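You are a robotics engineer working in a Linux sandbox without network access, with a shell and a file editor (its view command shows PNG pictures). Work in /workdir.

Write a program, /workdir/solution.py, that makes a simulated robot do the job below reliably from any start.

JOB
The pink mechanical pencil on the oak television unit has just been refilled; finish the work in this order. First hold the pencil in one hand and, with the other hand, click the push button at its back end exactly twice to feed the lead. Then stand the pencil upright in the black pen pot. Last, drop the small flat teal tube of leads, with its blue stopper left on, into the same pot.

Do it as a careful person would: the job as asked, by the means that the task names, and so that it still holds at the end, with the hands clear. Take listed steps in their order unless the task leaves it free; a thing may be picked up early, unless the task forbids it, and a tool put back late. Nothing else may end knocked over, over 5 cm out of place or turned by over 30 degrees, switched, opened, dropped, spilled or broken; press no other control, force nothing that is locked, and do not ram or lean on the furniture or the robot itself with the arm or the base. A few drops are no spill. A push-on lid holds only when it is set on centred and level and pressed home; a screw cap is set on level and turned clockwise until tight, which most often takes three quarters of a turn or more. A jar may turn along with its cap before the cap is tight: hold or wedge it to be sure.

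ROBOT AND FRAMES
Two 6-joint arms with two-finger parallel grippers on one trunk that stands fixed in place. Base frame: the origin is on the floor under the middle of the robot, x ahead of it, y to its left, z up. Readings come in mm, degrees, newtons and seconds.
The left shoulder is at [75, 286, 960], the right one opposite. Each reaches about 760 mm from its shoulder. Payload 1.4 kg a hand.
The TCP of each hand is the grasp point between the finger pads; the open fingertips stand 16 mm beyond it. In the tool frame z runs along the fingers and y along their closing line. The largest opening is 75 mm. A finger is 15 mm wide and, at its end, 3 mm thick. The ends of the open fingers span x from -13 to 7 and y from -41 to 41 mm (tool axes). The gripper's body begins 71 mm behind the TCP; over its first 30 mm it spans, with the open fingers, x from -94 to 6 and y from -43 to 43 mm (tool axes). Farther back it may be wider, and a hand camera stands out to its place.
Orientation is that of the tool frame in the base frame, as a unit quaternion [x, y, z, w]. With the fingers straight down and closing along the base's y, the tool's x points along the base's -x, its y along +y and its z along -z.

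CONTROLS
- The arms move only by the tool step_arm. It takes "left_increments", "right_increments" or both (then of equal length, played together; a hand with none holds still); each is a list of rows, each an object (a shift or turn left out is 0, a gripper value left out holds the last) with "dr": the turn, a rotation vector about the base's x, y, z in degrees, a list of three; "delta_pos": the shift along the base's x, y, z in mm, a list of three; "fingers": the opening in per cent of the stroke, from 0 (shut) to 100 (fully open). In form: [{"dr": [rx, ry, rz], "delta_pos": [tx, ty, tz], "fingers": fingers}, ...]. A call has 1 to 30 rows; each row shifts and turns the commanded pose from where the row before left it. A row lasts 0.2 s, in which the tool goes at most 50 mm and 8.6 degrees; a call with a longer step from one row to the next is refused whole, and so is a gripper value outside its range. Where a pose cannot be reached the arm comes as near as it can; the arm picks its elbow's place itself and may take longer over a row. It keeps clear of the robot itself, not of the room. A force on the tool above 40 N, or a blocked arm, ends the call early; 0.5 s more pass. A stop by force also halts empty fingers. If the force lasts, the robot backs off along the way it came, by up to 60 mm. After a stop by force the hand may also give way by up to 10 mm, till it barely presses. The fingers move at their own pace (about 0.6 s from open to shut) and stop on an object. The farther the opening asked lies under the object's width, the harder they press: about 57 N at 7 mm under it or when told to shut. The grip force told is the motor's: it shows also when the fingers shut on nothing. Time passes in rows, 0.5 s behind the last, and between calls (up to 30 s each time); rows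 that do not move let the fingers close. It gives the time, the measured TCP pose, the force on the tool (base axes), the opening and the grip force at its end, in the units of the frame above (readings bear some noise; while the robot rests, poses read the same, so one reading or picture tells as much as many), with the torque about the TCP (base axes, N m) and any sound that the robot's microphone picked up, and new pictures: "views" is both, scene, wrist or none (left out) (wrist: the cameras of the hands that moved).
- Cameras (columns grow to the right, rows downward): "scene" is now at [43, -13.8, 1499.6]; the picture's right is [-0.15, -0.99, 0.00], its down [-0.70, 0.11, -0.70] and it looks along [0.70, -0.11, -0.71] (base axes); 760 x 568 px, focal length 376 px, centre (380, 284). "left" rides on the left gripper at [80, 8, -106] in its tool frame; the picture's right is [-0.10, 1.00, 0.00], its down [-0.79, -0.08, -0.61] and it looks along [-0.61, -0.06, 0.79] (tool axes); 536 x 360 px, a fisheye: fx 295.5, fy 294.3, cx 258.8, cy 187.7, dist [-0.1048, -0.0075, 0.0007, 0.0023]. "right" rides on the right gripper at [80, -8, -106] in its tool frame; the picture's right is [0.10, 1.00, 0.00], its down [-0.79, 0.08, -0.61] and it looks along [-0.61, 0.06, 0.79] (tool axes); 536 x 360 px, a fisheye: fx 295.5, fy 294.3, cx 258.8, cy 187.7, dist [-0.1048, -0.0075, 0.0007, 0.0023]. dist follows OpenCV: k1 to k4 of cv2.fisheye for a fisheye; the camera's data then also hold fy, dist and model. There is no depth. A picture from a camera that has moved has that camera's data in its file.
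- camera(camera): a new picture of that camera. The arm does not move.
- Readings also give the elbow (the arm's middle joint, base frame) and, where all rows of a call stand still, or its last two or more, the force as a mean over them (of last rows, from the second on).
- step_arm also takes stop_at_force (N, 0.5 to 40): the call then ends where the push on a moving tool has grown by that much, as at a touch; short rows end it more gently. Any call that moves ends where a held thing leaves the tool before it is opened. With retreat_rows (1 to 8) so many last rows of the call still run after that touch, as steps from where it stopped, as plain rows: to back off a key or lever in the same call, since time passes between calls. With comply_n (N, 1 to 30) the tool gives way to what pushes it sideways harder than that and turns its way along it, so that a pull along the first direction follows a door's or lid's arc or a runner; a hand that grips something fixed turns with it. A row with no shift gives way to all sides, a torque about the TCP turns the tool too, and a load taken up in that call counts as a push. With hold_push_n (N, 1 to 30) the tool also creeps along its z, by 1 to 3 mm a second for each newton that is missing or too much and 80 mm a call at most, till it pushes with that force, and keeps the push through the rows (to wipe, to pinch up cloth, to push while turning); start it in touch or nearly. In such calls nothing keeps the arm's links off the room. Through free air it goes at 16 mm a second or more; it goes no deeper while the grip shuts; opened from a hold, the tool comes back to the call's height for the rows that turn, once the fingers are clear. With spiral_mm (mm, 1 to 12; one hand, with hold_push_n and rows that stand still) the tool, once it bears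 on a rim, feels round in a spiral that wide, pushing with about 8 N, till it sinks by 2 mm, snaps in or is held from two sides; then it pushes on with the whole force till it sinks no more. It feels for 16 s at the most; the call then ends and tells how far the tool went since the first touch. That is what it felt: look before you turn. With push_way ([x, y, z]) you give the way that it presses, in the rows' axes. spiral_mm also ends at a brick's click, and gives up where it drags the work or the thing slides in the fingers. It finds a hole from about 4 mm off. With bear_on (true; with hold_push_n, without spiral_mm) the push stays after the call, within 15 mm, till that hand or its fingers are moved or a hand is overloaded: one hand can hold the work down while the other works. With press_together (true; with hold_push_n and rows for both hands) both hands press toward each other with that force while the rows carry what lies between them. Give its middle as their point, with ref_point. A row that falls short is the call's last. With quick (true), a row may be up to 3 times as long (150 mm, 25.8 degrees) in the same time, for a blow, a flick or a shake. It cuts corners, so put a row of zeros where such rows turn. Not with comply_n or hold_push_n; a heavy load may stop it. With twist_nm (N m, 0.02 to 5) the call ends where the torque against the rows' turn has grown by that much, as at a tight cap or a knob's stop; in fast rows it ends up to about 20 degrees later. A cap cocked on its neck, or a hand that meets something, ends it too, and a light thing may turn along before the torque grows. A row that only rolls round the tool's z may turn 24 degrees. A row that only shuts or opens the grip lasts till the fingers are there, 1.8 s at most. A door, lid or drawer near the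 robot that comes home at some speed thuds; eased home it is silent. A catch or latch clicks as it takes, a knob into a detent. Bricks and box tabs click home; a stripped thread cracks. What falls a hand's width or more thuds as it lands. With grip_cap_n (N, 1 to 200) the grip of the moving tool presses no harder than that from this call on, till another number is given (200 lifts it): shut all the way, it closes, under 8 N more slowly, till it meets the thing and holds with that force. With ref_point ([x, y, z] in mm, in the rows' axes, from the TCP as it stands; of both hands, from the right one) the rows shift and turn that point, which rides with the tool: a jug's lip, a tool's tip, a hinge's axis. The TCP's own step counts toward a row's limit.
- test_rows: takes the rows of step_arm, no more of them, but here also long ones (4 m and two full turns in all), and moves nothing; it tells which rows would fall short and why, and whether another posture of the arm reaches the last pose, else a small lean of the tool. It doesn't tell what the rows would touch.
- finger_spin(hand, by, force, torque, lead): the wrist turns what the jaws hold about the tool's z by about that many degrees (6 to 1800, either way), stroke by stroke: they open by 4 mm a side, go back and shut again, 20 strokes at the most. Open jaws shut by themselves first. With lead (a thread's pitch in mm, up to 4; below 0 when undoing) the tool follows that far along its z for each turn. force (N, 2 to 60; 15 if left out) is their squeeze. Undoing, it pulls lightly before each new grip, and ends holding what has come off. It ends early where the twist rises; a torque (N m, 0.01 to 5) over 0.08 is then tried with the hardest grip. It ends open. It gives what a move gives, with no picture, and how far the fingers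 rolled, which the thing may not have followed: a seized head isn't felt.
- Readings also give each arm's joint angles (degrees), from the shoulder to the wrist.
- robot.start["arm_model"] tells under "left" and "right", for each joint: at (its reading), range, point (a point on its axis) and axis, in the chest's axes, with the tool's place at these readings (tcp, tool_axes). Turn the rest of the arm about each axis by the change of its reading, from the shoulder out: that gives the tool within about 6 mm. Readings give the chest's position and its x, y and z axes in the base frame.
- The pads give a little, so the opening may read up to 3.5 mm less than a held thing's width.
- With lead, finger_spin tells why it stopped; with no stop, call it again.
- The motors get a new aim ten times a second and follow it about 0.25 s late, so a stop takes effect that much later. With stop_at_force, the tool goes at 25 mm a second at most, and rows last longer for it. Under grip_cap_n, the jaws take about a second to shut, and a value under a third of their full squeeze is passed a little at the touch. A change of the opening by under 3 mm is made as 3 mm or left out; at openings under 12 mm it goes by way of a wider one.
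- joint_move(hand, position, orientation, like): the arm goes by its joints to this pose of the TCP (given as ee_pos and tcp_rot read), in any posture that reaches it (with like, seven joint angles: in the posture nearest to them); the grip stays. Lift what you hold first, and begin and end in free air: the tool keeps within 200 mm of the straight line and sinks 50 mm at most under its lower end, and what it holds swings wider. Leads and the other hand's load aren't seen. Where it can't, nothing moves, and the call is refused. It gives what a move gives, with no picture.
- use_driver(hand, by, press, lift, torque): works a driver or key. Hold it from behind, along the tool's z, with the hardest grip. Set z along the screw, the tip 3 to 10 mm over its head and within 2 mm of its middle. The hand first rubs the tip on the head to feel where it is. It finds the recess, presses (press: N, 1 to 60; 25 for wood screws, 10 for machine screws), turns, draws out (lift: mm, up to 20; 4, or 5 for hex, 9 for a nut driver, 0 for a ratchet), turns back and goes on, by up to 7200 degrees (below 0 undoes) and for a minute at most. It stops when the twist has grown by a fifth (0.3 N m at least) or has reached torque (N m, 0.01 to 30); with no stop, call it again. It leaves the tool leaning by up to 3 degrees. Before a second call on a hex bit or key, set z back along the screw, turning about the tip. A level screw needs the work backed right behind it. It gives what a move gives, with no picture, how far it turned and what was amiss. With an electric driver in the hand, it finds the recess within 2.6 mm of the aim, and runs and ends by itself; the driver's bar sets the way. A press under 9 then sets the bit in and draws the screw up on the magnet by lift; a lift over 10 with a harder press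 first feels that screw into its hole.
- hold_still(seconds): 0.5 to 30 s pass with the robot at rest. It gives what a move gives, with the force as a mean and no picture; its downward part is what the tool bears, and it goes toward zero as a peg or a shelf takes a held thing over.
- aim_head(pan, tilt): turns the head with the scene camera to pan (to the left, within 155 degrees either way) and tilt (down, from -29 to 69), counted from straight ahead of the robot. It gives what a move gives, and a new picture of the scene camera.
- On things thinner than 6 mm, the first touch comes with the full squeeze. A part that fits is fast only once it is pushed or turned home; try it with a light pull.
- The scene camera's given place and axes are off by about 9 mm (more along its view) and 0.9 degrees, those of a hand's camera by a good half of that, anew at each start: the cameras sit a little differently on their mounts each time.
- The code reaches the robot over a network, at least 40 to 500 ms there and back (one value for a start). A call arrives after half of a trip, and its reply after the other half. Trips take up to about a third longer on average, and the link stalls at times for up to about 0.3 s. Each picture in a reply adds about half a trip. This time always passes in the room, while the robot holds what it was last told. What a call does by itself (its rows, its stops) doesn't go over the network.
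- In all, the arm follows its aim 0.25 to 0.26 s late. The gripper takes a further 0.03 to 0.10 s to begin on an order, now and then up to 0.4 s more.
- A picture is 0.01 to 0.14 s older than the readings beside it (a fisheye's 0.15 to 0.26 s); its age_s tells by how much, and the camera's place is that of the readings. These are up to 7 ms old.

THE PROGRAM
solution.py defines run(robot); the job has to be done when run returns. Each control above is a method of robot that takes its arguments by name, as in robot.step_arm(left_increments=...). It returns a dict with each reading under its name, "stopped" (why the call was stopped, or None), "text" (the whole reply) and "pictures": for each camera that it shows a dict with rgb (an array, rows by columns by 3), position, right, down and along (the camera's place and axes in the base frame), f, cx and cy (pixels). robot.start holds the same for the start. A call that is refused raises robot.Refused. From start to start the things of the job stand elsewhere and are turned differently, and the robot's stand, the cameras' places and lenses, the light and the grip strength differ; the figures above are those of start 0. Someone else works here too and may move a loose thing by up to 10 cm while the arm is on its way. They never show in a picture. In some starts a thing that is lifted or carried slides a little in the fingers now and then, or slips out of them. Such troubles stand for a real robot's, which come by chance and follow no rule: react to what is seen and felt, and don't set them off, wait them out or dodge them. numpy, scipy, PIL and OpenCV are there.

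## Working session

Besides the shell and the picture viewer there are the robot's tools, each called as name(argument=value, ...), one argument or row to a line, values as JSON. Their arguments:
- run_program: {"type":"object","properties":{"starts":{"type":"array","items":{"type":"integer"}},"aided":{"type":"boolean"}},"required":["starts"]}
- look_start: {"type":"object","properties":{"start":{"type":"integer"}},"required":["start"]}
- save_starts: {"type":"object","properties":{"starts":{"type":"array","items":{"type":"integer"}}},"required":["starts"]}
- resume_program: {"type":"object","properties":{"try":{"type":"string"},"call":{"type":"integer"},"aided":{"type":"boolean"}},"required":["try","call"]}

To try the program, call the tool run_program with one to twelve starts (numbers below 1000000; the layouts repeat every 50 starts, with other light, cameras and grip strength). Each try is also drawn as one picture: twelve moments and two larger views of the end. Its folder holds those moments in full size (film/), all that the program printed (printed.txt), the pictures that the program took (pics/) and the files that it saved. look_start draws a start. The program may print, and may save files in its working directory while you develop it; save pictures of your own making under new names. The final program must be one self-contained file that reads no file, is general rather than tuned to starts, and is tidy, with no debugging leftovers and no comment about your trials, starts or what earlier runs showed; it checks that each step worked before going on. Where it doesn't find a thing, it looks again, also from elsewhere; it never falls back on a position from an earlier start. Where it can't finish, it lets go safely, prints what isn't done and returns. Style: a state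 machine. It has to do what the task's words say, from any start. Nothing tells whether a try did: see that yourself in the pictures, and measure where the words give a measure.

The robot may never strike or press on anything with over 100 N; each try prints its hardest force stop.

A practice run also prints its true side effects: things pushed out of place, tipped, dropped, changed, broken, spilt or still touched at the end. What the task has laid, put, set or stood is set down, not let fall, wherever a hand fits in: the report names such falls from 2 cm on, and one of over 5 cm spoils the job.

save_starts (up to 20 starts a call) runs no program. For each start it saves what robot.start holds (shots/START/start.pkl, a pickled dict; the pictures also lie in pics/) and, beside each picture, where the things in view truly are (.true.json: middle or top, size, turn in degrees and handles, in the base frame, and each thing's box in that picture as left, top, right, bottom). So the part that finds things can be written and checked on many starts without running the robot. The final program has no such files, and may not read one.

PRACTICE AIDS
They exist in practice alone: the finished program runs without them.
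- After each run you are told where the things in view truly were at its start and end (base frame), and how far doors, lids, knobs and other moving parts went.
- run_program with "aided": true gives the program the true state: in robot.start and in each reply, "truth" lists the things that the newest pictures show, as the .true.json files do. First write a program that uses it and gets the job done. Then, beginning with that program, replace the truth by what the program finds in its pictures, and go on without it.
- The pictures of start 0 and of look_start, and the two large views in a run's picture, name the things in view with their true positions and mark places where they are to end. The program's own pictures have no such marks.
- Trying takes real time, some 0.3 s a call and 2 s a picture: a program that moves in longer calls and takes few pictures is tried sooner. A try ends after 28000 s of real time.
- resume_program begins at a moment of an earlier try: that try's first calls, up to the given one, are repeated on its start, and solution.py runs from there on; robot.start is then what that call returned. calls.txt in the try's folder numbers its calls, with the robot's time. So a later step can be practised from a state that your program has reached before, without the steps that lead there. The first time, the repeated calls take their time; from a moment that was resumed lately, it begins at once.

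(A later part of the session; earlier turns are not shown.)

```bash
cd /workdir && ls && cat build.sh && wc -l src/*.py && cat src/a_head.py src/b_geom.py src/c_arm.py
```

```text
__pycache__
base.py
base2.py
build.sh
cam.py
cfg.py
cfg2.py
cfg3.py
col.py
crop.py
e1.py
e2.py
e3.py
e4.py
e5.py
e6.py
ed.py
end.py
fr.py
full.py
jumps.py
kin.py
lean.py
lg.py
mg.py
mont.py
off.py
pics
rel.py
runs
shots
show.py
sm.sh
solution.py
src
start0
t1.py
t10.py
t11.pkl
t11.py
t12.pkl
t12.py
t13.py
t14.py
t15.py
t16.py
t17.py
t2.py
t3.py
t4.py
t5.py
t6.py
t7.py
t8.py
t9.py
tab.py
v
vis.py
x1.py
x2.py
#!/bin/bash
cd /workdir
cat src/a_head.py src/b_geom.py src/c_arm.py src/d_sight.py src/e_plan.py src/f_job.py > full.py
if [ "$1" = final ]; then grep -v 'locate.last' full.py > solution.py; else
 (cat full.py; python3 - <<'P'
import re
s=open('/workdir/src/f_job.py').read(); s=s[s.index('# ---- the states'):]
print('STATES =',[n for n in re.findall(r'\n    def (\w+)\(self\):',s)])
P
 cat src/z_dev.py) > solution.py; fi
python3 -m py_compile solution.py && wc -l full.py
   30 src/a_head.py
  102 src/b_geom.py
  221 src/c_arm.py
  255 src/d_sight.py
  251 src/e_plan.py
  425 src/f_job.py
   69 src/z_dev.py
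 1353 total
"""Click the pink pencil twice, stand it in the pen pot, then drop the tube of leads in too.

The right hand picks the pencil up and the left one clicks it with the side of its shut
fingers.  The left hand, which alone reaches the pot, then takes the pencil over and stands it
in, point down, and fetches the tube.  The joint readings are a few degrees off the truth, so
every close approach is steered by the camera of the hand that makes it.

Lengths are in mm and angles in degrees.  Places along the pencil count from the end of its
button, places along the tube from the end of its stopper.
"""
import contextlib
import functools
import itertools
from dataclasses import dataclass

import cv2
import numpy as np
from scipy.spatial import cKDTree
from scipy.spatial.transform import Rotation

UP = np.array([0.0, 0.0, 1.0])
TOP_Z = 710.0            # height of the television unit; every grasp feels for it anew
POT_RADIUS = 40.0
POT_HEIGHT = 98.0
POT_FLOOR = 4.0
STROKE = 75.0            # widest opening of the fingers
EMPTY = 3.0              # fingers that have shut farther than this hold nothing
AJAR = 22.0              # how far the fingers open over the pot
CAMERA = np.array([80.0, 0.0, -106.0])      # where a hand carries its camera
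CLICKS = 2


# ---------------------------------------------------------------------------------- geometry

def unit(vector):
    vector = np.asarray(vector, float)
    return vector / np.maximum(np.linalg.norm(vector, axis=-1, keepdims=True), 1e-9)


def turn(axis, degrees):
    """Rotation matrix about a unit axis."""
    x, y, z = axis
    cross = np.array([[0, -z, y], [z, 0, -x], [-y, x, 0]])
    angle = np.radians(degrees)
    return np.eye(3) + np.sin(angle) * cross + (1 - np.cos(angle)) * cross @ cross


def turn_vector(matrix):
    return Rotation.from_matrix(matrix).as_rotvec(degrees=True)


def heading(azimuth, elevation=0.0):
    a, e = np.radians([azimuth, elevation])
    return np.array([np.cos(e) * np.cos(a), np.cos(e) * np.sin(a), np.sin(e)])


def azimuth_of(vector):
    return np.degrees(np.arctan2(vector[1], vector[0]))


def angle_between(a, b):
    return np.degrees(np.arccos(np.clip(unit(a) @ unit(b), -1, 1)))


def axes_from(z, x):
    """Axes with z as given and x as near to the given one as can be."""
    z = unit(z)
    x = unit(x - z * np.dot(x, z))
    return np.column_stack([x, np.cross(z, x), z])


def aligning(own_way, way, fingers):
    """Tool axes that turn the tool's `own_way` into `way`, with z as near to `fingers` as can be."""
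    return axes_from(way, fingers) @ axes_from(own_way, UP).T


@dataclass
class Pose:
    place: np.ndarray
    axes: np.ndarray

    @staticmethod
    def putting(local, at, axes):
        """The pose with these axes that has its own point `local` at the place `at`."""
        return Pose(at - axes @ np.asarray(local, float), axes)

    def outer(self, local):
        return self.place + np.asarray(local, float) @ self.axes.T

    def inner(self, point):
        return (point - self.place) @ self.axes

    def shifted(self, by):
        return Pose(self.place + by, self.axes)

    def backed(self, distance):
        return self.shifted(-distance * self.axes[:, 2])

    def toward(self, other, share):
        step = Rotation.from_rotvec(share * turn_vector(other.axes @ self.axes.T), degrees=True)
        return Pose(self.place + share * (other.place - self.place), step.as_matrix() @ self.axes)


@dataclass
class Rod:
    """The axis of a long thing: its back end and the way to its other end."""
    end: np.ndarray
    way: np.ndarray

    @staticmethod
    def through(point, mark, way):
        return Rod(point - mark * way, way)

    def at(self, mark):
        return self.end + np.multiply.outer(mark, self.way)

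    def mark_of(self, point):
        return (point - self.end) @ self.way

    def agrees(self, other, distance):
        """Whether the other rod points the same way and lies within this distance, from above."""
        apart = np.linalg.norm((self.at(40) - other.at(40))[:2])
        return apart < distance and angle_between(self.way, other.way) < 15

    def shifted(self, by):
        return Rod(self.end + by, self.way)

    def into(self, pose):
        return Rod(pose.inner(self.end), self.way @ pose.axes)

    def out_of(self, pose):
        return Rod(pose.outer(self.end), pose.axes @ self.way)


# ------------------------------------------------------------------------------------- robot

class Trouble(Exception):
    """A step did not work; the job has to take stock before it goes on."""


class Link:
    """Passes calls to the robot, keeps the newest readings and counts the clicks heard."""

    def __init__(self, robot):
        self.robot = robot
        self.readings = dict(robot.start)
        self.clicks_heard = 0

    def call(self, control, **arguments):
        try:
            reply = getattr(self.robot, control)(**arguments)
        except self.robot.Refused as refusal:
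            raise Trouble(f"{control} was refused: {refusal}") from refusal
        self.readings.update(reply)
        self.clicks_heard += str(reply.get("heard", "")).count("click")
        return reply

    def picture(self, camera):
        return self.call("camera", camera=camera)["pictures"][camera]


def box_points(*spans, step=16):
    ticks = [np.linspace(low, high, 2 + int(abs(high - low) / step)) for low, high in spans]
    return np.stack(np.meshgrid(*ticks), -1).reshape(-1, 3)


@functools.lru_cache(maxsize=None)
def hand_points(gap):
    """Points that outline the fingers, the gripper's body, the wrist and the camera."""
    parts = [box_points((-94, 6), (-45, 45), (-100, -68), step=25),
             box_points((-72, -14), (-30, 30), (-215, -100), step=30),
             box_points((-14, 65), (-6, 6), (-128, -114), step=25),
             box_points((65, 98), (-22, 22), (-130, -95), step=20)]
    for z, back, thickness in ((16, -11, 3), (4, -18, 5), (-10, -28, 9), (-28, -43, 14),
                               (-47, -60, 20)):
        parts += [[(x, side * (gap / 2 + thickness), z) for x in (back, back / 2, 7)]
                  for side in (-1, 1)]
    return np.vstack(parts)


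class Arm:
    JOINTS = [0, 1, 3, 4, 5, 6]                             # the readings that are real joints
    LAG = np.array([0.17, 0.62, 0.45, 0.38, 0.30, 0.33])    # how far each trails in friction
    WORKING = np.array([30.0, 50, 80, 20, 90, 0])

    def __init__(self, link, side):
        self.link, self.side = link, side
        start = link.robot.start
        model = start["arm_model"][side]
        chest = Pose(np.array(start["chest position"]), np.array(start["chest axes"]).T)
        self.zero = np.array(model["at"])[self.JOINTS]
        self.pivots = chest.outer(np.array(model["point"])[self.JOINTS])
        self.hinges = unit(np.array(model["axis"])[self.JOINTS]) @ chest.axes.T
        tool = np.array(model["tool_axes"])
        self.home = Pose(chest.outer(model["tcp"]), chest.axes @ axes_from(tool[2], tool[0]))
        self.limits = np.array(model["range"], float)[self.JOINTS]
        self.limits[2, 0] = 9           # a nearly straight elbow steers badly,
        self.limits[4] = 12, 168        # and so does a wrist that lies along its pitch axis
        self.aim = self.joints()        # the joint angles last commanded
        self.held = None                # what the fingers hold, a Held
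        self.offset = np.zeros(3)       # from where the survey saw a thing to where this hand did

    def pose(self):
        readings = self.link.readings
        return Pose(np.array(readings[f"{self.side}_ee_pos"], float),
                    Rotation.from_quat(readings[f"{self.side}_tcp_rot"]).as_matrix())

    def joints(self):
        read = np.array(self.link.readings[f"{self.side}_joint angles"])[self.JOINTS]
        solved = self.solve(self.pose(), read)
        return read if solved is None else solved

    def gap(self):
        return self.link.readings[f"{self.side}_finger_gap"]

    def chain(self, joints):
        """The tool's pose, and a point on the axis and the axis of every joint."""
        axes, shift, pivots, hinges = np.eye(3), np.zeros(3), [], []
        for pivot, hinge, angle in zip(self.pivots, self.hinges, joints - self.zero):
            pivots.append(axes @ pivot + shift)
            hinges.append(axes @ hinge)
            axes = axes @ turn(hinge, angle)
            shift = pivots[-1] - axes @ pivot
        tool = Pose(axes @ self.home.place + shift, axes @ self.home.axes)
        return tool, np.array(pivots), np.array(hinges)

    def forward(self, joints):
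        return self.chain(joints)[0]

    def solve(self, pose, seed=None):
        """Joint angles for a pose, or None where it is out of reach."""
        joints = np.array(self.WORKING if seed is None else seed, float)
        for _ in range(30):
            tool, pivots, hinges = self.chain(joints)
            miss = np.r_[pose.place - tool.place,
                         200 * np.radians(turn_vector(pose.axes @ tool.axes.T))]
            if np.linalg.norm(miss) < 0.05:
                return joints
            slope = np.vstack([np.cross(hinges, tool.place - pivots).T, 200 * hinges.T])
            step = np.degrees(np.linalg.solve(slope.T @ slope + 20 * np.eye(6), slope.T @ miss))
            joints = joints + step * min(1, 25 / np.abs(step).max())
            joints = np.clip(joints, self.limits[:, 0] - 10, self.limits[:, 1] + 10)
        return None

    def leeway(self, joints):
        """Degrees left to the nearest end of a joint's range."""
        if joints is None:
            return -np.inf
        return min((joints - self.limits[:, 0]).min(), (self.limits[:, 1] - joints).min())

    def outline(self, pose):
        """Points that outline the hand and what it holds."""
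        points = hand_points(round(self.gap()))
        if self.held:
            points = np.vstack([points, self.held.rod.at(np.linspace(0, self.held.kind.length, 8))])
        return pose.outer(points)

    def play(self, rows, settle):
        rows = rows + [{"delta_pos": [0, 0, 0]}] * settle
        for first in range(0, len(rows), 30):
            reply = self.link.call("step_arm", **{f"{self.side}_increments": rows[first:first + 30]})
            if reply["stopped"]:
                self.link.call("hold_still", seconds=0.5)
                self.aim = self.joints()
                raise Trouble(f"the {self.side} arm was stopped: {reply['stopped']}")
        if self.held and self.gap() < EMPTY:
            raise Trouble(f"the {self.held.kind.name} slipped out of the {self.side} hand")

    def command(self, aims, opening=None, settle=2):
        """Send these joint angles as rows, one after the other."""
        poses = [self.forward(joints) for joints in [self.aim, *aims]]
        rows = []
        for before, after in zip(poses, poses[1:]):
            shift, twist = after.place - before.place, turn_vector(after.axes @ before.axes.T)
            parts = int(max(np.linalg.norm(shift) / 48, np.linalg.norm(twist) / 8.3)) + 1
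            rows += [{"delta_pos": (shift / parts).tolist(), "dr": (twist / parts).tolist()}] * parts
        if opening is not None:
            rows[0] = dict(rows[0], fingers=100 * opening / STROKE)
        self.aim = aims[-1]
        self.play(rows, settle)

    def follow(self, path, opening=None):
        """Go through free air along a path of joint angles, leading each joint by its lag."""
        lead = np.clip(self.aim - path[0], -self.LAG, self.LAG)
        aims = []
        for before, after in zip(path, path[1:]):
            lead = np.clip(lead + 12 * (after - before), -self.LAG, self.LAG)
            aims.append(after + lead)
        self.command(aims, opening)
        reached = self.joints()
        self.aim = np.clip(self.aim, reached - self.LAG - 0.4, reached + self.LAG + 0.4)

    def shares(self, length, angle, pace):
        """Shares of a way, row by row, that start and stop softly."""
        count = int(max(length / pace, 4.5 * angle / pace) + 3)
        return 0.5 - 0.5 * np.cos(np.linspace(0, np.pi, count + 1))

    def straight_path(self, goal, pace):
        start, path = self.pose(), [self.joints()]
        angle = np.linalg.norm(turn_vector(goal.axes @ start.axes.T))
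        for share in self.shares(np.linalg.norm(goal.place - start.place), angle, pace)[1:]:
            path.append(self.solve(start.toward(goal, share), path[-1]))
            if self.leeway(path[-1]) < 0:
                raise Trouble(f"the {self.side} arm cannot follow a straight line there")
        return path

    def slide(self, goal, pace=12, opening=None, within=3.0):
        """Go straight to a pose, and correct what friction has left over."""
        for _ in range(3):
            self.follow(self.straight_path(goal, pace), opening)
            if np.linalg.norm(self.pose().place - goal.place) < within:
                break

    def swing(self, goal, opening=None):
        """Go to a set of joint angles with all joints in step."""
        start = self.joints()
        poses = [self.forward(start + share * (goal - start)) for share in np.linspace(0, 1, 9)]
        length = sum(np.linalg.norm(b.place - a.place) for a, b in zip(poses, poses[1:]))
        angle = max(np.abs(goal - start).max(),
                    np.linalg.norm(turn_vector(poses[-1].axes @ poses[0].axes.T)))
        shares = self.shares(length, angle, 20 if self.held else 28)
        self.follow([start + share * (goal - start) for share in shares], opening)
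        if np.linalg.norm(self.pose().place - poses[-1].place) > 30:
            self.aim = self.joints()
            raise Trouble(f"the {self.side} arm did not get where it was sent")

    def push(self, by, pace=4, opening=None, settle=1):
        """Shift the commanded pose whatever is in the way; the soft joints make a light push."""
        start, aims = self.forward(self.aim), [self.aim]
        count = int(np.linalg.norm(by) / pace) + 1
        for step in range(1, count + 1):
            aims.append(self.solve(start.shifted(by * step / count), aims[-1]))
            if self.leeway(aims[-1]) < 0:
                raise Trouble(f"the {self.side} arm cannot push that far")
        self.command(aims[1:], opening, settle)

    def trailing(self):
        """How far the commanded place lies beyond the measured one."""
        return self.forward(self.aim).place - self.pose().place

    def slack(self):
        """How far the hand trails its command, by friction alone, on its way down."""
        joints = self.joints()
        lower = self.solve(self.pose().shifted(-3 * UP), joints)
        ahead = joints if lower is None else joints + self.LAG * np.sign(lower - joints)
        return max(self.forward(joints).place[2] - self.forward(ahead).place[2], 6)

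    def relax(self):
        """Stop pushing, so that the hand does not spring when it lets go."""
        self.command([self.joints()], settle=1)

    def set_fingers(self, opening):
        self.play([{"fingers": 100 * opening / STROKE}], settle=3)
```

```bash
cd /workdir && cat src/d_sight.py
```

```text
# ------------------------------------------------------------------------------------- sight

def ramp(values, low, high):
    return np.clip((values - low) / (high - low), 0, 1)


class View:
    """A picture, its camera, and the colour maps in which the things stand out."""

    def __init__(self, picture):
        self.camera = Pose(np.array(picture["position"], float),
                           np.column_stack([picture["right"], picture["down"], picture["along"]]))
        self.focal = np.array([picture["f"], picture.get("fy", picture["f"])])
        self.centre = np.array([picture["cx"], picture["cy"]])
        angles = np.linspace(0, 1.35, 400)
        if picture.get("model") == "fisheye":
            radii = angles * np.polyval([*picture["dist"][::-1], 1], angles ** 2)
        else:
            radii = np.tan(angles)
        self.lens = angles, radii

        smooth = cv2.GaussianBlur(picture["rgb"].astype(np.float32), (0, 0), 0.7)
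        red, green, blue = np.log(smooth + 8).transpose(2, 0, 1)
        magenta = red + blue - 2 * green
        wood = (red - blue > 0.6) & (magenta < -0.2)
        shade = np.percentile(red[wood] if wood.sum() > 2000 else red, 60) - red
        self.maps = {
            "magenta": ramp(magenta, 0.3, 1.1) * ramp(red - green, 0.1, 0.4),
            "pink": ramp(magenta, -0.2, 0.3) * ramp(red - green, 0.03, 0.18),
            "blue": ramp(blue - red, 0.2, 1.0),
            "teal": ramp(green - red, -0.25, 0.15),
            "wood": wood.astype(np.float32),
            "dark": ramp(shade, -0.1, 0.9),
            "black": ramp(shade, 0.2, 0.7) * ramp(blue - red, -0.8, -0.25),
        }

    def pixels(self, points):
        local = self.camera.inner(points)
        across = np.hypot(local[..., 0], local[..., 1]) + 1e-9
        radius = np.interp(np.arctan2(across, local[..., 2]), *self.lens, right=99)
        return self.centre + self.focal * local[..., :2] * (radius / across)[..., None]

    def rays(self, pixels):
        flat = (pixels - self.centre) / self.focal
        angle = np.interp(np.linalg.norm(flat, axis=-1), *self.lens[::-1])[..., None]
        return np.concatenate([unit(flat) * np.sin(angle), np.cos(angle)], -1) @ self.camera.axes.T

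    def sample(self, colour, points):
        """The map's values at an array of rows of points; NaN outside the picture."""
        return cv2.remap(self.maps[colour], self.pixels(points).astype(np.float32), None,
                         cv2.INTER_LINEAR, borderValue=np.nan)


@dataclass
class Edge:
    """Pairs of points just inside and just outside the border of a coloured part.

    The points are given as: along the thing's axis, sideways as the camera sees it, and
    toward the camera.
    """
    colour: str
    weight: float
    inside: np.ndarray
    outside: np.ndarray

    @staticmethod
    def across(colour, weight, border, outward, steps):
        return Edge(colour, weight, np.vstack([border - step * outward for step in steps]),
                    np.vstack([border + step * outward for step in steps]))

    @staticmethod
    def flanks(colour, weight, first, last, radius):
        sides = np.repeat([[0, -1, 0], [0, 1, 0]], 6, axis=0)
        border = np.outer(np.tile(np.linspace(first, last, 6), 2), [1, 0, 0]) + radius * sides
        return Edge.across(colour, weight, border, sides, (1.5, 4))

    @staticmethod
    def end(colour, weight, mark, facing, height):
        border = np.array([[mark, side, height] for side in (-2, 0, 2)])
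        return Edge.across(colour, weight, border, np.array([facing, 0, 0]), (1.2, 2.5, 5))

    @staticmethod
    def circle(colour, weight, mark, radius, steps):
        angles = np.radians(np.arange(7.5, 360, 15))
        spokes = np.column_stack([0 * angles, np.sin(angles), np.cos(angles)])
        outward = unit(spokes + np.outer(np.cos(angles), [2, 0, 0]))
        return Edge.across(colour, weight, radius * spokes + [mark, 0, 0], outward, steps)

    @staticmethod
    def ring(colour, weight, mark, radius, width):
        middle = Edge.circle(colour, weight, mark, radius, (0, 0))
        beside = Edge.circle(colour, weight, mark, radius, (-width, width))
        return Edge(colour, weight, middle.inside, beside.outside)


@dataclass(eq=False)
class Kind:
    name: str
    length: float
    radius: float
    beacons: tuple          # colour and mark of the patches that a search starts from
    edges: tuple
    least_match: float

    def match(self, view, middles, ways):
        """How well the picture shows this thing at each of the given poses, from 0 to 1."""
        sideways = unit(np.cross(ways, view.camera.place - middles))
        frames = np.stack([ways, sideways, np.cross(sideways, ways)], axis=1)
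        ends = (middles - ways * self.length / 2)[:, None]
        total = 0
        for edge in self.edges:
            contrast = (view.sample(edge.colour, ends + edge.inside @ frames)
                        - view.sample(edge.colour, ends + edge.outside @ frames))
            total = total + edge.weight * np.nan_to_num(contrast).mean(axis=1)
        return total / sum(edge.weight for edge in self.edges)


PENCIL = Kind("pencil", 139, 5.5, (("magenta", 104), ("magenta", 21)), (
    Edge.flanks("magenta", 1, 19, 23.5, 5.4), Edge.flanks("magenta", 1.5, 94, 115, 5.0),
    Edge.flanks("pink", 1, 28, 88, 4.8), Edge.flanks("pink", 0.5, 3, 12, 3.6),
    Edge.end("pink", 0.5, 0.5, -1, 2), Edge.end("magenta", 1, 17.3, -1, 5),
    Edge.end("magenta", 0.6, 25, 1, 5), Edge.end("magenta", 0.6, 90.8, -1, 5),
    Edge.end("magenta", 1, 117.5, 1, 4.5)), 0.27)
TUBE = Kind("tube of leads", 75, 3, (("blue", 6),), (
    Edge.flanks("blue", 1, 2.5, 9.5, 5.7), Edge.flanks("teal", 1.5, 14, 72, 5.7),
    Edge.end("blue", 1, 0.5, -1, 2), Edge.end("blue", 0.5, 11.5, 1, 3),
    Edge.end("teal", 1, 74.5, 1, 2)), 0.27)
POT = Kind("pen pot", POT_HEIGHT, POT_RADIUS, (("black", POT_HEIGHT),), (
    Edge.ring("dark", 1.5, 3.5, 39.5, 6), Edge.circle("black", 1, 95, 38.9, (2, 6)),
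    Edge.flanks("dark", 0.5, 20, 70, 39)), 0.3)


@dataclass
class Guess:
    """Where a thing is expected: its pose, and how far off that may be along some axes."""
    rod: Rod
    shift: tuple            # spread of its middle
    swing: tuple            # spread of its way, in radians
    axes: np.ndarray

    @staticmethod
    def lying(error):
        """Anywhere on the top, whose height the camera knows to within `error`."""
        return Guess(Rod(np.array([480, 0, TOP_Z + 4]), np.zeros(3)),
                     (200, 220, error), (1e3, 1e3, error / 200), np.eye(3))

    @staticmethod
    def standing(error):
        return Guess(Rod(np.array([570, 200, TOP_Z + POT_HEIGHT]), -UP),
                     (120, 160, error), (error / 200,) * 3, np.eye(3))

    @staticmethod
    def near(rod, shift, swing):
        return Guess(rod, (shift,) * 3, (swing,) * 3, np.eye(3))

    @staticmethod
    def gripped(rod, tool):
        """In the plane between the fingers, where it may have slid or swivelled."""
        return Guess(rod.out_of(tool), (14, 5, 10), (0.2, 0.06, 0.2), tool.axes)

    @staticmethod
    def potted(pot):
        """A pencil that stands in the pot."""
        return Guess(Rod(pot.end + 38 * UP, -UP), (18, 18, 6), (0.35, 0.35, 0.2), np.eye(3))

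    def surprise(self, kind, middles, ways):
        shift = (middles - self.rod.at(kind.length / 2)) @ self.axes / self.shift
        swing = (ways - self.rod.way) @ self.axes / self.swing
        return (shift ** 2).sum(axis=1) + (swing ** 2).sum(axis=1)


def first_poses(view, kind, guess, random):
    """Poses that agree with the guess and put a beacon of the thing on a patch of its colour."""
    count = 5000 // len(kind.beacons)

    def scattered(centre, spread):
        return centre + random.normal(size=(count, 3)) * spread @ guess.axes.T

    if max(guess.shift) < 40:
        yield np.hstack([scattered(guess.rod.at(kind.length / 2), guess.shift),
                         40 * unit(scattered(guess.rod.way, guess.swing))])
    for colour, mark in kind.beacons:
        strength = view.maps[colour]
        patch = (strength > 0.3).astype(np.uint8)
        _, labels, stats, _ = cv2.connectedComponentsWithStats(patch)
        rows, columns = np.nonzero(patch)
        if not len(rows):
            continue
        rays = view.rays(np.column_stack([columns, rows]))
        scaled = rays @ guess.axes / guess.shift
        offset = (guess.rod.at(mark) - view.camera.place) @ guess.axes / guess.shift
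        depths = np.maximum(scaled @ offset / (scaled ** 2).sum(axis=1), 40)
        misses = ((scaled * depths[:, None] - offset) ** 2).sum(axis=1)
        areas = stats[labels[rows, columns], cv2.CC_STAT_AREA]
        odds = strength[rows, columns] ** 2 / areas ** 0.75 * np.exp(-misses / 8) + 1e-12
        picks = random.choice(len(rows), count, p=odds / odds.sum())
        depths = depths[picks] + random.normal(size=count) / np.linalg.norm(scaled[picks], axis=1)
        ways = unit(scattered(guess.rod.way, guess.swing))
        middles = view.camera.place + rays[picks] * depths[:, None] + (kind.length / 2 - mark) * ways
        yield np.hstack([middles, 40 * ways])


def locate(view, kind, guess, leniency=1.0):
    """The thing's axis where the picture shows it, else None; lenient for a half hidden thing."""
    random = np.random.default_rng(0)

    def merit(poses):
        middles, ways = poses[:, :3], unit(poses[:, 3:])
        return kind.match(view, middles, ways) - 0.006 * guess.surprise(kind, middles, ways)

    def refine(pose):
        spread = np.eye(6) * 9
        for _ in range(25):
            poses = random.multivariate_normal(pose, spread, 200)
            poses[:, 3:] = 40 * unit(poses[:, 3:])
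            best = poses[np.argsort(-merit(poses))[:30]]
            spread = 0.4 * spread + 0.6 * (best - pose).T @ (best - pose) / len(best)
            pose = best.mean(axis=0)
        return pose

    poses = np.vstack([np.zeros((0, 6)), *first_poses(view, kind, guess, random)])
    if not len(poses):
        return None
    poses, refined = poses[np.argsort(-merit(poses))], []
    while len(poses) and len(refined) < 6:
        refined.append(refine(poses[0]))
        poses = poses[np.linalg.norm(poses - poses[0], axis=1) > 15]
    refined = np.array(refined)
    merits = merit(refined)
    best = refined[merits.argmax()]
    locate.last = merits, refined
    radius_in_pixels = kind.radius * view.focal[0] / np.linalg.norm(best[:3] - view.camera.place)
    if merits.max() * leniency < kind.least_match * np.clip(radius_in_pixels / 3.3, 0.5, 1):
        return None
    return Rod.through(best[:3], kind.length / 2, unit(best[3:]))


def pot_outline(view, pot):
    ring = np.array([(POT_RADIUS + 4) * heading(azimuth) for azimuth in range(0, 360, 20)])
    corners = view.pixels(np.vstack([pot.end + ring, pot.at(POT_HEIGHT) + ring]))
    return cv2.convexHull(corners.astype(np.int32))


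def overlaps_pot(view, point, pot):
    return cv2.pointPolygonTest(pot_outline(view, pot), view.pixels(point).tolist(), False) >= 0


def patch_in_pot(view, kind, pot):
    """The area, in mm squared, of the thing's own colour that shows within the pot's outline."""
    strength = view.maps[kind.beacons[0][0]]
    inside = cv2.fillConvexPoly(np.zeros(strength.shape, np.uint8), pot_outline(view, pot), 1)
    pixel = np.linalg.norm(pot.at(POT_HEIGHT / 2) - view.camera.place) / view.focal[0]
    return (strength[inside > 0] > 0.15).sum() * pixel ** 2
```

```bash
cd /workdir && cat src/e_plan.py
```

```text
# ---------------------------------------------------------------------------------- planning

def slant(degrees):
    """The way in the tool frame that leans from its x toward its z by this angle."""
    return heading(0, degrees)


def raised(joints, degrees):
    """The same posture with the shoulder drawn back, which lifts the hand."""
    return joints - [0, degrees, 0, 0, 0, 0]


@dataclass
class Held:
    kind: Kind
    rod: Rod                # in the tool frame

    def facing(self):
        return np.sign(self.rod.way[0])

    def tilt(self):
        return np.degrees(np.arcsin(self.facing() * self.rod.way[2]))

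    def mark(self):
        return self.rod.mark_of(np.array([-2.0, 0, 10]))

    def offers_button(self):
        """Whether a pencil held like this leaves the other hand room at its back end."""
        return self.facing() < 0 and self.mark() > 52 and abs(self.tilt()) < 27


@dataclass
class Grasp:
    """A way to take a thing off the top, with the hand turned and leaning by these angles."""
    kind: Kind
    mark: float             # where along the thing the fingers shut
    facing: int             # 1 with the hand's camera toward the thing's far end, else -1
    yaw: float
    tilt: float
    roll: float

    def pose(self, rod):
        way = heading(azimuth_of(self.facing * rod.way) + self.yaw)
        axes = aligning(slant(self.tilt), way, turn(way, self.roll) @ -UP)
        pose = Pose.putting([-2, 0, 13], rod.at(self.mark), axes)
        lowest = pose.outer(hand_points(self.opening()))[:, 2].min()
        return pose.shifted(UP * (rod.at(self.mark)[2] - self.kind.radius - lowest))

    def opening(self):
        return 42 + 0.3 * abs(self.yaw)

    def awkwardness(self):
        best_tilt = 0 if self.kind is PENCIL else 12
        return ((self.yaw / 18) ** 2 + ((self.tilt - best_tilt) / 18) ** 2
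                + (self.roll / (1.5 * self.kind.radius)) ** 2 + 3 * self.just_to_move())

    def just_to_move(self):
        """Whether the work cannot go on from this grasp, so that it only serves to move the thing."""
        return self.facing > 0 or abs(self.tilt) > 20 if self.kind is PENCIL else self.tilt < 0

    def overlook(self, rod):
        """The pose from which the hand's camera sees the thing clear of the fingers."""
        return Pose.putting([6, 0, 105], rod.at(0.45 * self.kind.length), self.pose(rod).axes)

    def within_reach(self, arm, rod, spare):
        outward = heading(azimuth_of(rod.end - arm.pivots[0]))
        return all(arm.leeway(arm.solve(pose)) > 10
                   for pose in (self.pose(rod).shifted(spare * outward), self.overlook(rod)))


def grasps(kind):
    holds = [(72, 1), (72, -1)] if kind is PENCIL else [(42, 1), (53, -1)]
    options = itertools.product(holds, range(-48, 49, 12), (-34, -20, -10, 0, 10, 20, 34),
                                range(-15, 16, 5))
    return [Grasp(kind, *hold, *angles) for hold, *angles in options]


@dataclass
class Entry:
    """A way to bring a held thing into the pot: one of its marks comes to a place in the pot."""
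    mark: float
    offset: np.ndarray      # from the middle of the pot's rim
    way: np.ndarray
    fingers: np.ndarray

    def pose(self, held, pot):
        return Pose.putting(held.rod.at(self.mark), pot.end + self.offset,
                            aligning(held.rod.way, self.way, self.fingers))

    def poised(self, held, pot, height):
        """The same, but with the thing's lowest end this high over the rim and well within it."""
        pose = self.pose(held, pot)
        ends = held.rod.out_of(pose).at(np.array([0, held.kind.length]))
        lowest = ends[ends[:, 2].argmin()] - pot.end
        inward = -0.6 * (lowest @ self.fingers) * self.fingers
        return pose.shifted(inward + (height - lowest[2]) * UP)


class Room:
    """What is known of the things on the unit, and plans that keep clear of them."""

    def __init__(self, arms):
        self.arms = arms
        self.pot = None         # its axis, from the middle of its rim down
        self.lying = {}         # the axes of the things that lie on the top
        self.potted = set()     # the things that were seen in the pot
        self.leaning = None     # the potted pencil's axis, from the middle of the rim

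    def place_pot(self, seen):
        self.pot = Rod(seen.end, -UP)

    def note_lying(self, view, error, handled):
        """Take from a view of the top the things that are not known yet."""
        known = {*self.lying, *self.potted, *(arm.held.kind for arm in self.arms if arm.held)}
        for kind in (PENCIL, TUBE):
            seen = kind not in known and locate(view, kind, Guess.lying(error))
            if seen and not (kind in handled and overlaps_pot(view, seen.at(40), self.pot)):
                self.lying[kind] = seen

    def note_contents(self, view):
        """Take from a close view of the pot which things are in it."""
        pencil = locate(view, PENCIL, Guess.potted(self.pot))
        self.leaning = pencil and Rod(pencil.end - self.pot.end, pencil.way)
        self.potted |= {kind for kind in (PENCIL, TUBE) if patch_in_pot(view, kind, self.pot) > 25}

    def pencil_clearance(self, points):
        """Distance from the potted pencil, or from wherever it may lean if that is unknown."""
        if PENCIL not in self.potted:
            return np.inf
        if self.leaning:
            tops = self.leaning.at(np.arange(0, PENCIL.length, 10))
        else:
            tops = [50 * heading(azimuth) + 25 * UP for azimuth in range(0, 360, 20)]
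        return cKDTree(self.pot.end + tops).query(points)[0].min() - PENCIL.radius

    def pot_clearance(self, points, hollow=False):
        off_wall = np.linalg.norm(points[:, :2] - self.pot.end[:2], axis=1) - POT_RADIUS
        height = np.maximum(points[:, 2] - self.pot.end[2], 0)
        from_pot = np.hypot(off_wall if hollow else np.maximum(off_wall, 0), height).min()
        return min(from_pot, max(self.pencil_clearance(points), 0) + 8)

    def route(self, arm, goal):
        """Postures by way of which the arm gets to the goal with room to spare."""
        other = next(each for each in self.arms if each is not arm)
        other_hand, start = cKDTree(other.outline(other.pose())), arm.joints()

        def clearance(joints):
            points = arm.outline(arm.forward(joints))
            return min(points[:, 2].min() - TOP_Z, other_hand.query(points)[0].min(),
                       self.pot_clearance(points) if self.pot else np.inf)

        def spare(stops):
            way = [a + share * (b - a) for a, b in zip([start, *stops], stops)
                   for share in np.linspace(0, 1, 17)]
            return min(clearance(joints) - min(42, at_start + np.abs(joints - start).max() / 2,
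                                               at_goal + np.abs(joints - goal).max() / 2)
                       for joints in way)

        at_start, at_goal = clearance(start) - 4, clearance(goal) - 4
        routes = [[goal]]
        for lift in (4, 8, 13, 20, 30):
            up, over = raised(start, lift), raised(goal, lift)
            routes += [[over, goal], [up, goal], [up, over, goal]]
        routes = [stops for stops in routes if all(arm.leeway(stop) > 3 for stop in stops[:-1])]
        return next((stops for stops in routes if spare(stops) >= 0), None) or max(routes, key=spare)

    def find_grasp(self, arm, rod, options):
        """The least awkward of the grasps that the arm can make clear of the pot, if any."""
        ranked = []
        for grasp in options:
            hand = hand_points(grasp.opening())
            room = min(self.pot_clearance(grasp.pose(rod).outer(hand)),
                       self.pot_clearance(grasp.overlook(rod).outer(hand)))
            if room > 8:
                cost = grasp.awkwardness() + (max(27 - room, 0) / 7) ** 2
                ranked += [(cost, 22, grasp), (cost + 2, 8, grasp)]
        return next((grasp for _, spare, grasp in sorted(ranked, key=lambda option: option[0])
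                     if grasp.within_reach(arm, rod.shifted(arm.offset), spare)), None)

    def pot_bearing(self, arm):
        return azimuth_of(self.pot.end - arm.pivots[0])

    def pot_lookout(self, arm, nearest, swerve, steepest):
        """A posture from which the hand's camera has all of the pot in view."""
        sight = slant(108)
        for distance, pitch in itertools.product(range(nearest, 480, 40), range(steepest, 45, -7)):
            axes = axes_from(heading(self.pot_bearing(arm) + swerve, -pitch), -UP)
            pose = Pose.putting(CAMERA + distance * sight, self.pot.at(POT_HEIGHT / 2), axes)
            joints = arm.solve(pose)
            if arm.leeway(joints) > 10:
                return joints
        raise Trouble("the pot is out of reach")

    def find_entry(self, arm, ranked, least_room):
        for _, entry in sorted(ranked, key=lambda option: option[0]):
            pose = entry.pose(arm.held, self.pot)
            hand = pose.outer(np.vstack([hand_points(10), hand_points(AJAR)]))
            if self.pot_clearance(hand, hollow=True) < least_room or hand[:, 2].min() < TOP_Z + 25:
                continue
            if all(arm.leeway(arm.solve(each)) > 10
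                   for each in (entry.poised(arm.held, self.pot, 25), pose)):
                return entry
        raise Trouble(f"the hand finds no way to bring the {arm.held.kind.name} into the pot")

    def pencil_entry(self, arm):
        """Point on the pot's floor, leaning on the rim at the side away from the tube."""
        bearing = self.pot_bearing(arm)
        tube = self.lying.get(TUBE)
        away = heading(azimuth_of(self.pot.end - tube.at(35)) if tube else bearing)
        ranked = []
        for side, swerve, hover in itertools.product(range(-150, 181, 30), (0, -20, 20, -40, 40),
                                                     (0, 7, 14)):
            fingers, toward = heading(bearing + swerve), heading(bearing + swerve + side)
            rise = UP + 0.18 * toward + 0.05 * fingers     # or its clip rolls it round the rim
            offset = 34 * toward - (POT_HEIGHT - POT_FLOOR - hover) * rise
            ranked.append(((swerve / 30) ** 2 + ((abs(side) - 90) / 35) ** 2 + hover / 7
                           + (angle_between(toward, away) / 90) ** 2,
                           Entry(PENCIL.length, offset, -unit(rise), fingers)))
        return self.find_entry(arm, ranked, 4)

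    def tube_entry(self, arm):
        """Free end inside the rim, with the fingers and the tube's fall clear of the pencil."""
        bearing, held = self.pot_bearing(arm), arm.held
        hand = np.vstack([hand_points(10), hand_points(AJAR)])
        ranked = []
        for lean, swerve, height, ahead, aside in itertools.product(
                (32, 22, 12), (0, -20, 20, -40, 40), (10, 17, 24), (0, 7), (0, -8, 8, -15, 15)):
            fingers = heading(bearing + swerve)
            offset = ahead * fingers + aside * np.cross(UP, fingers) + height * UP
            way = held.facing() * heading(bearing + swerve, -90 - lean)
            entry = Entry(TUBE.length / 2, offset, way, fingers)
            pose = entry.pose(held, self.pot)
            room = self.pencil_clearance(np.vstack([
                pose.outer(hand), entry.poised(held, self.pot, -12).outer(hand)]))
            tube = held.rod.out_of(pose).at(np.linspace(0, TUBE.length, 6))
            fall = self.pencil_clearance(np.vstack([tube - drop * UP for drop in (0, 20, 40, 60)]))
            ranked.append((((lean + held.tilt() - 42) / 14) ** 2 + (swerve / 30) ** 2 + height / 12
                           + (ahead ** 2 + aside ** 2) / 200 + (max(24 - room, 0) / 6) ** 2
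                           + (max(18 - fall, 0) / 8) ** 2, entry))
        return self.find_entry(arm, ranked, 9)

    def free_places(self, view, kind):
        """Ways for a thing to lie on bare wood between the arms, well away from the pot."""
        band = box_points((-20, kind.length + 20), (-40, 40), (0, 0), step=10)
        for x, y, yaw in itertools.product((420, 380, 460), (0, -50, 50), range(0, 360, 30)):
            rod = Rod.through(np.array([x, y, TOP_Z + kind.radius]), kind.length / 2, heading(yaw))
            points = Pose(rod.end, turn(UP, yaw)).outer(band)
            if view.sample("wood", points[None]).mean() > 0.985 and self.pot_clearance(points) > 40:
                yield rod
```

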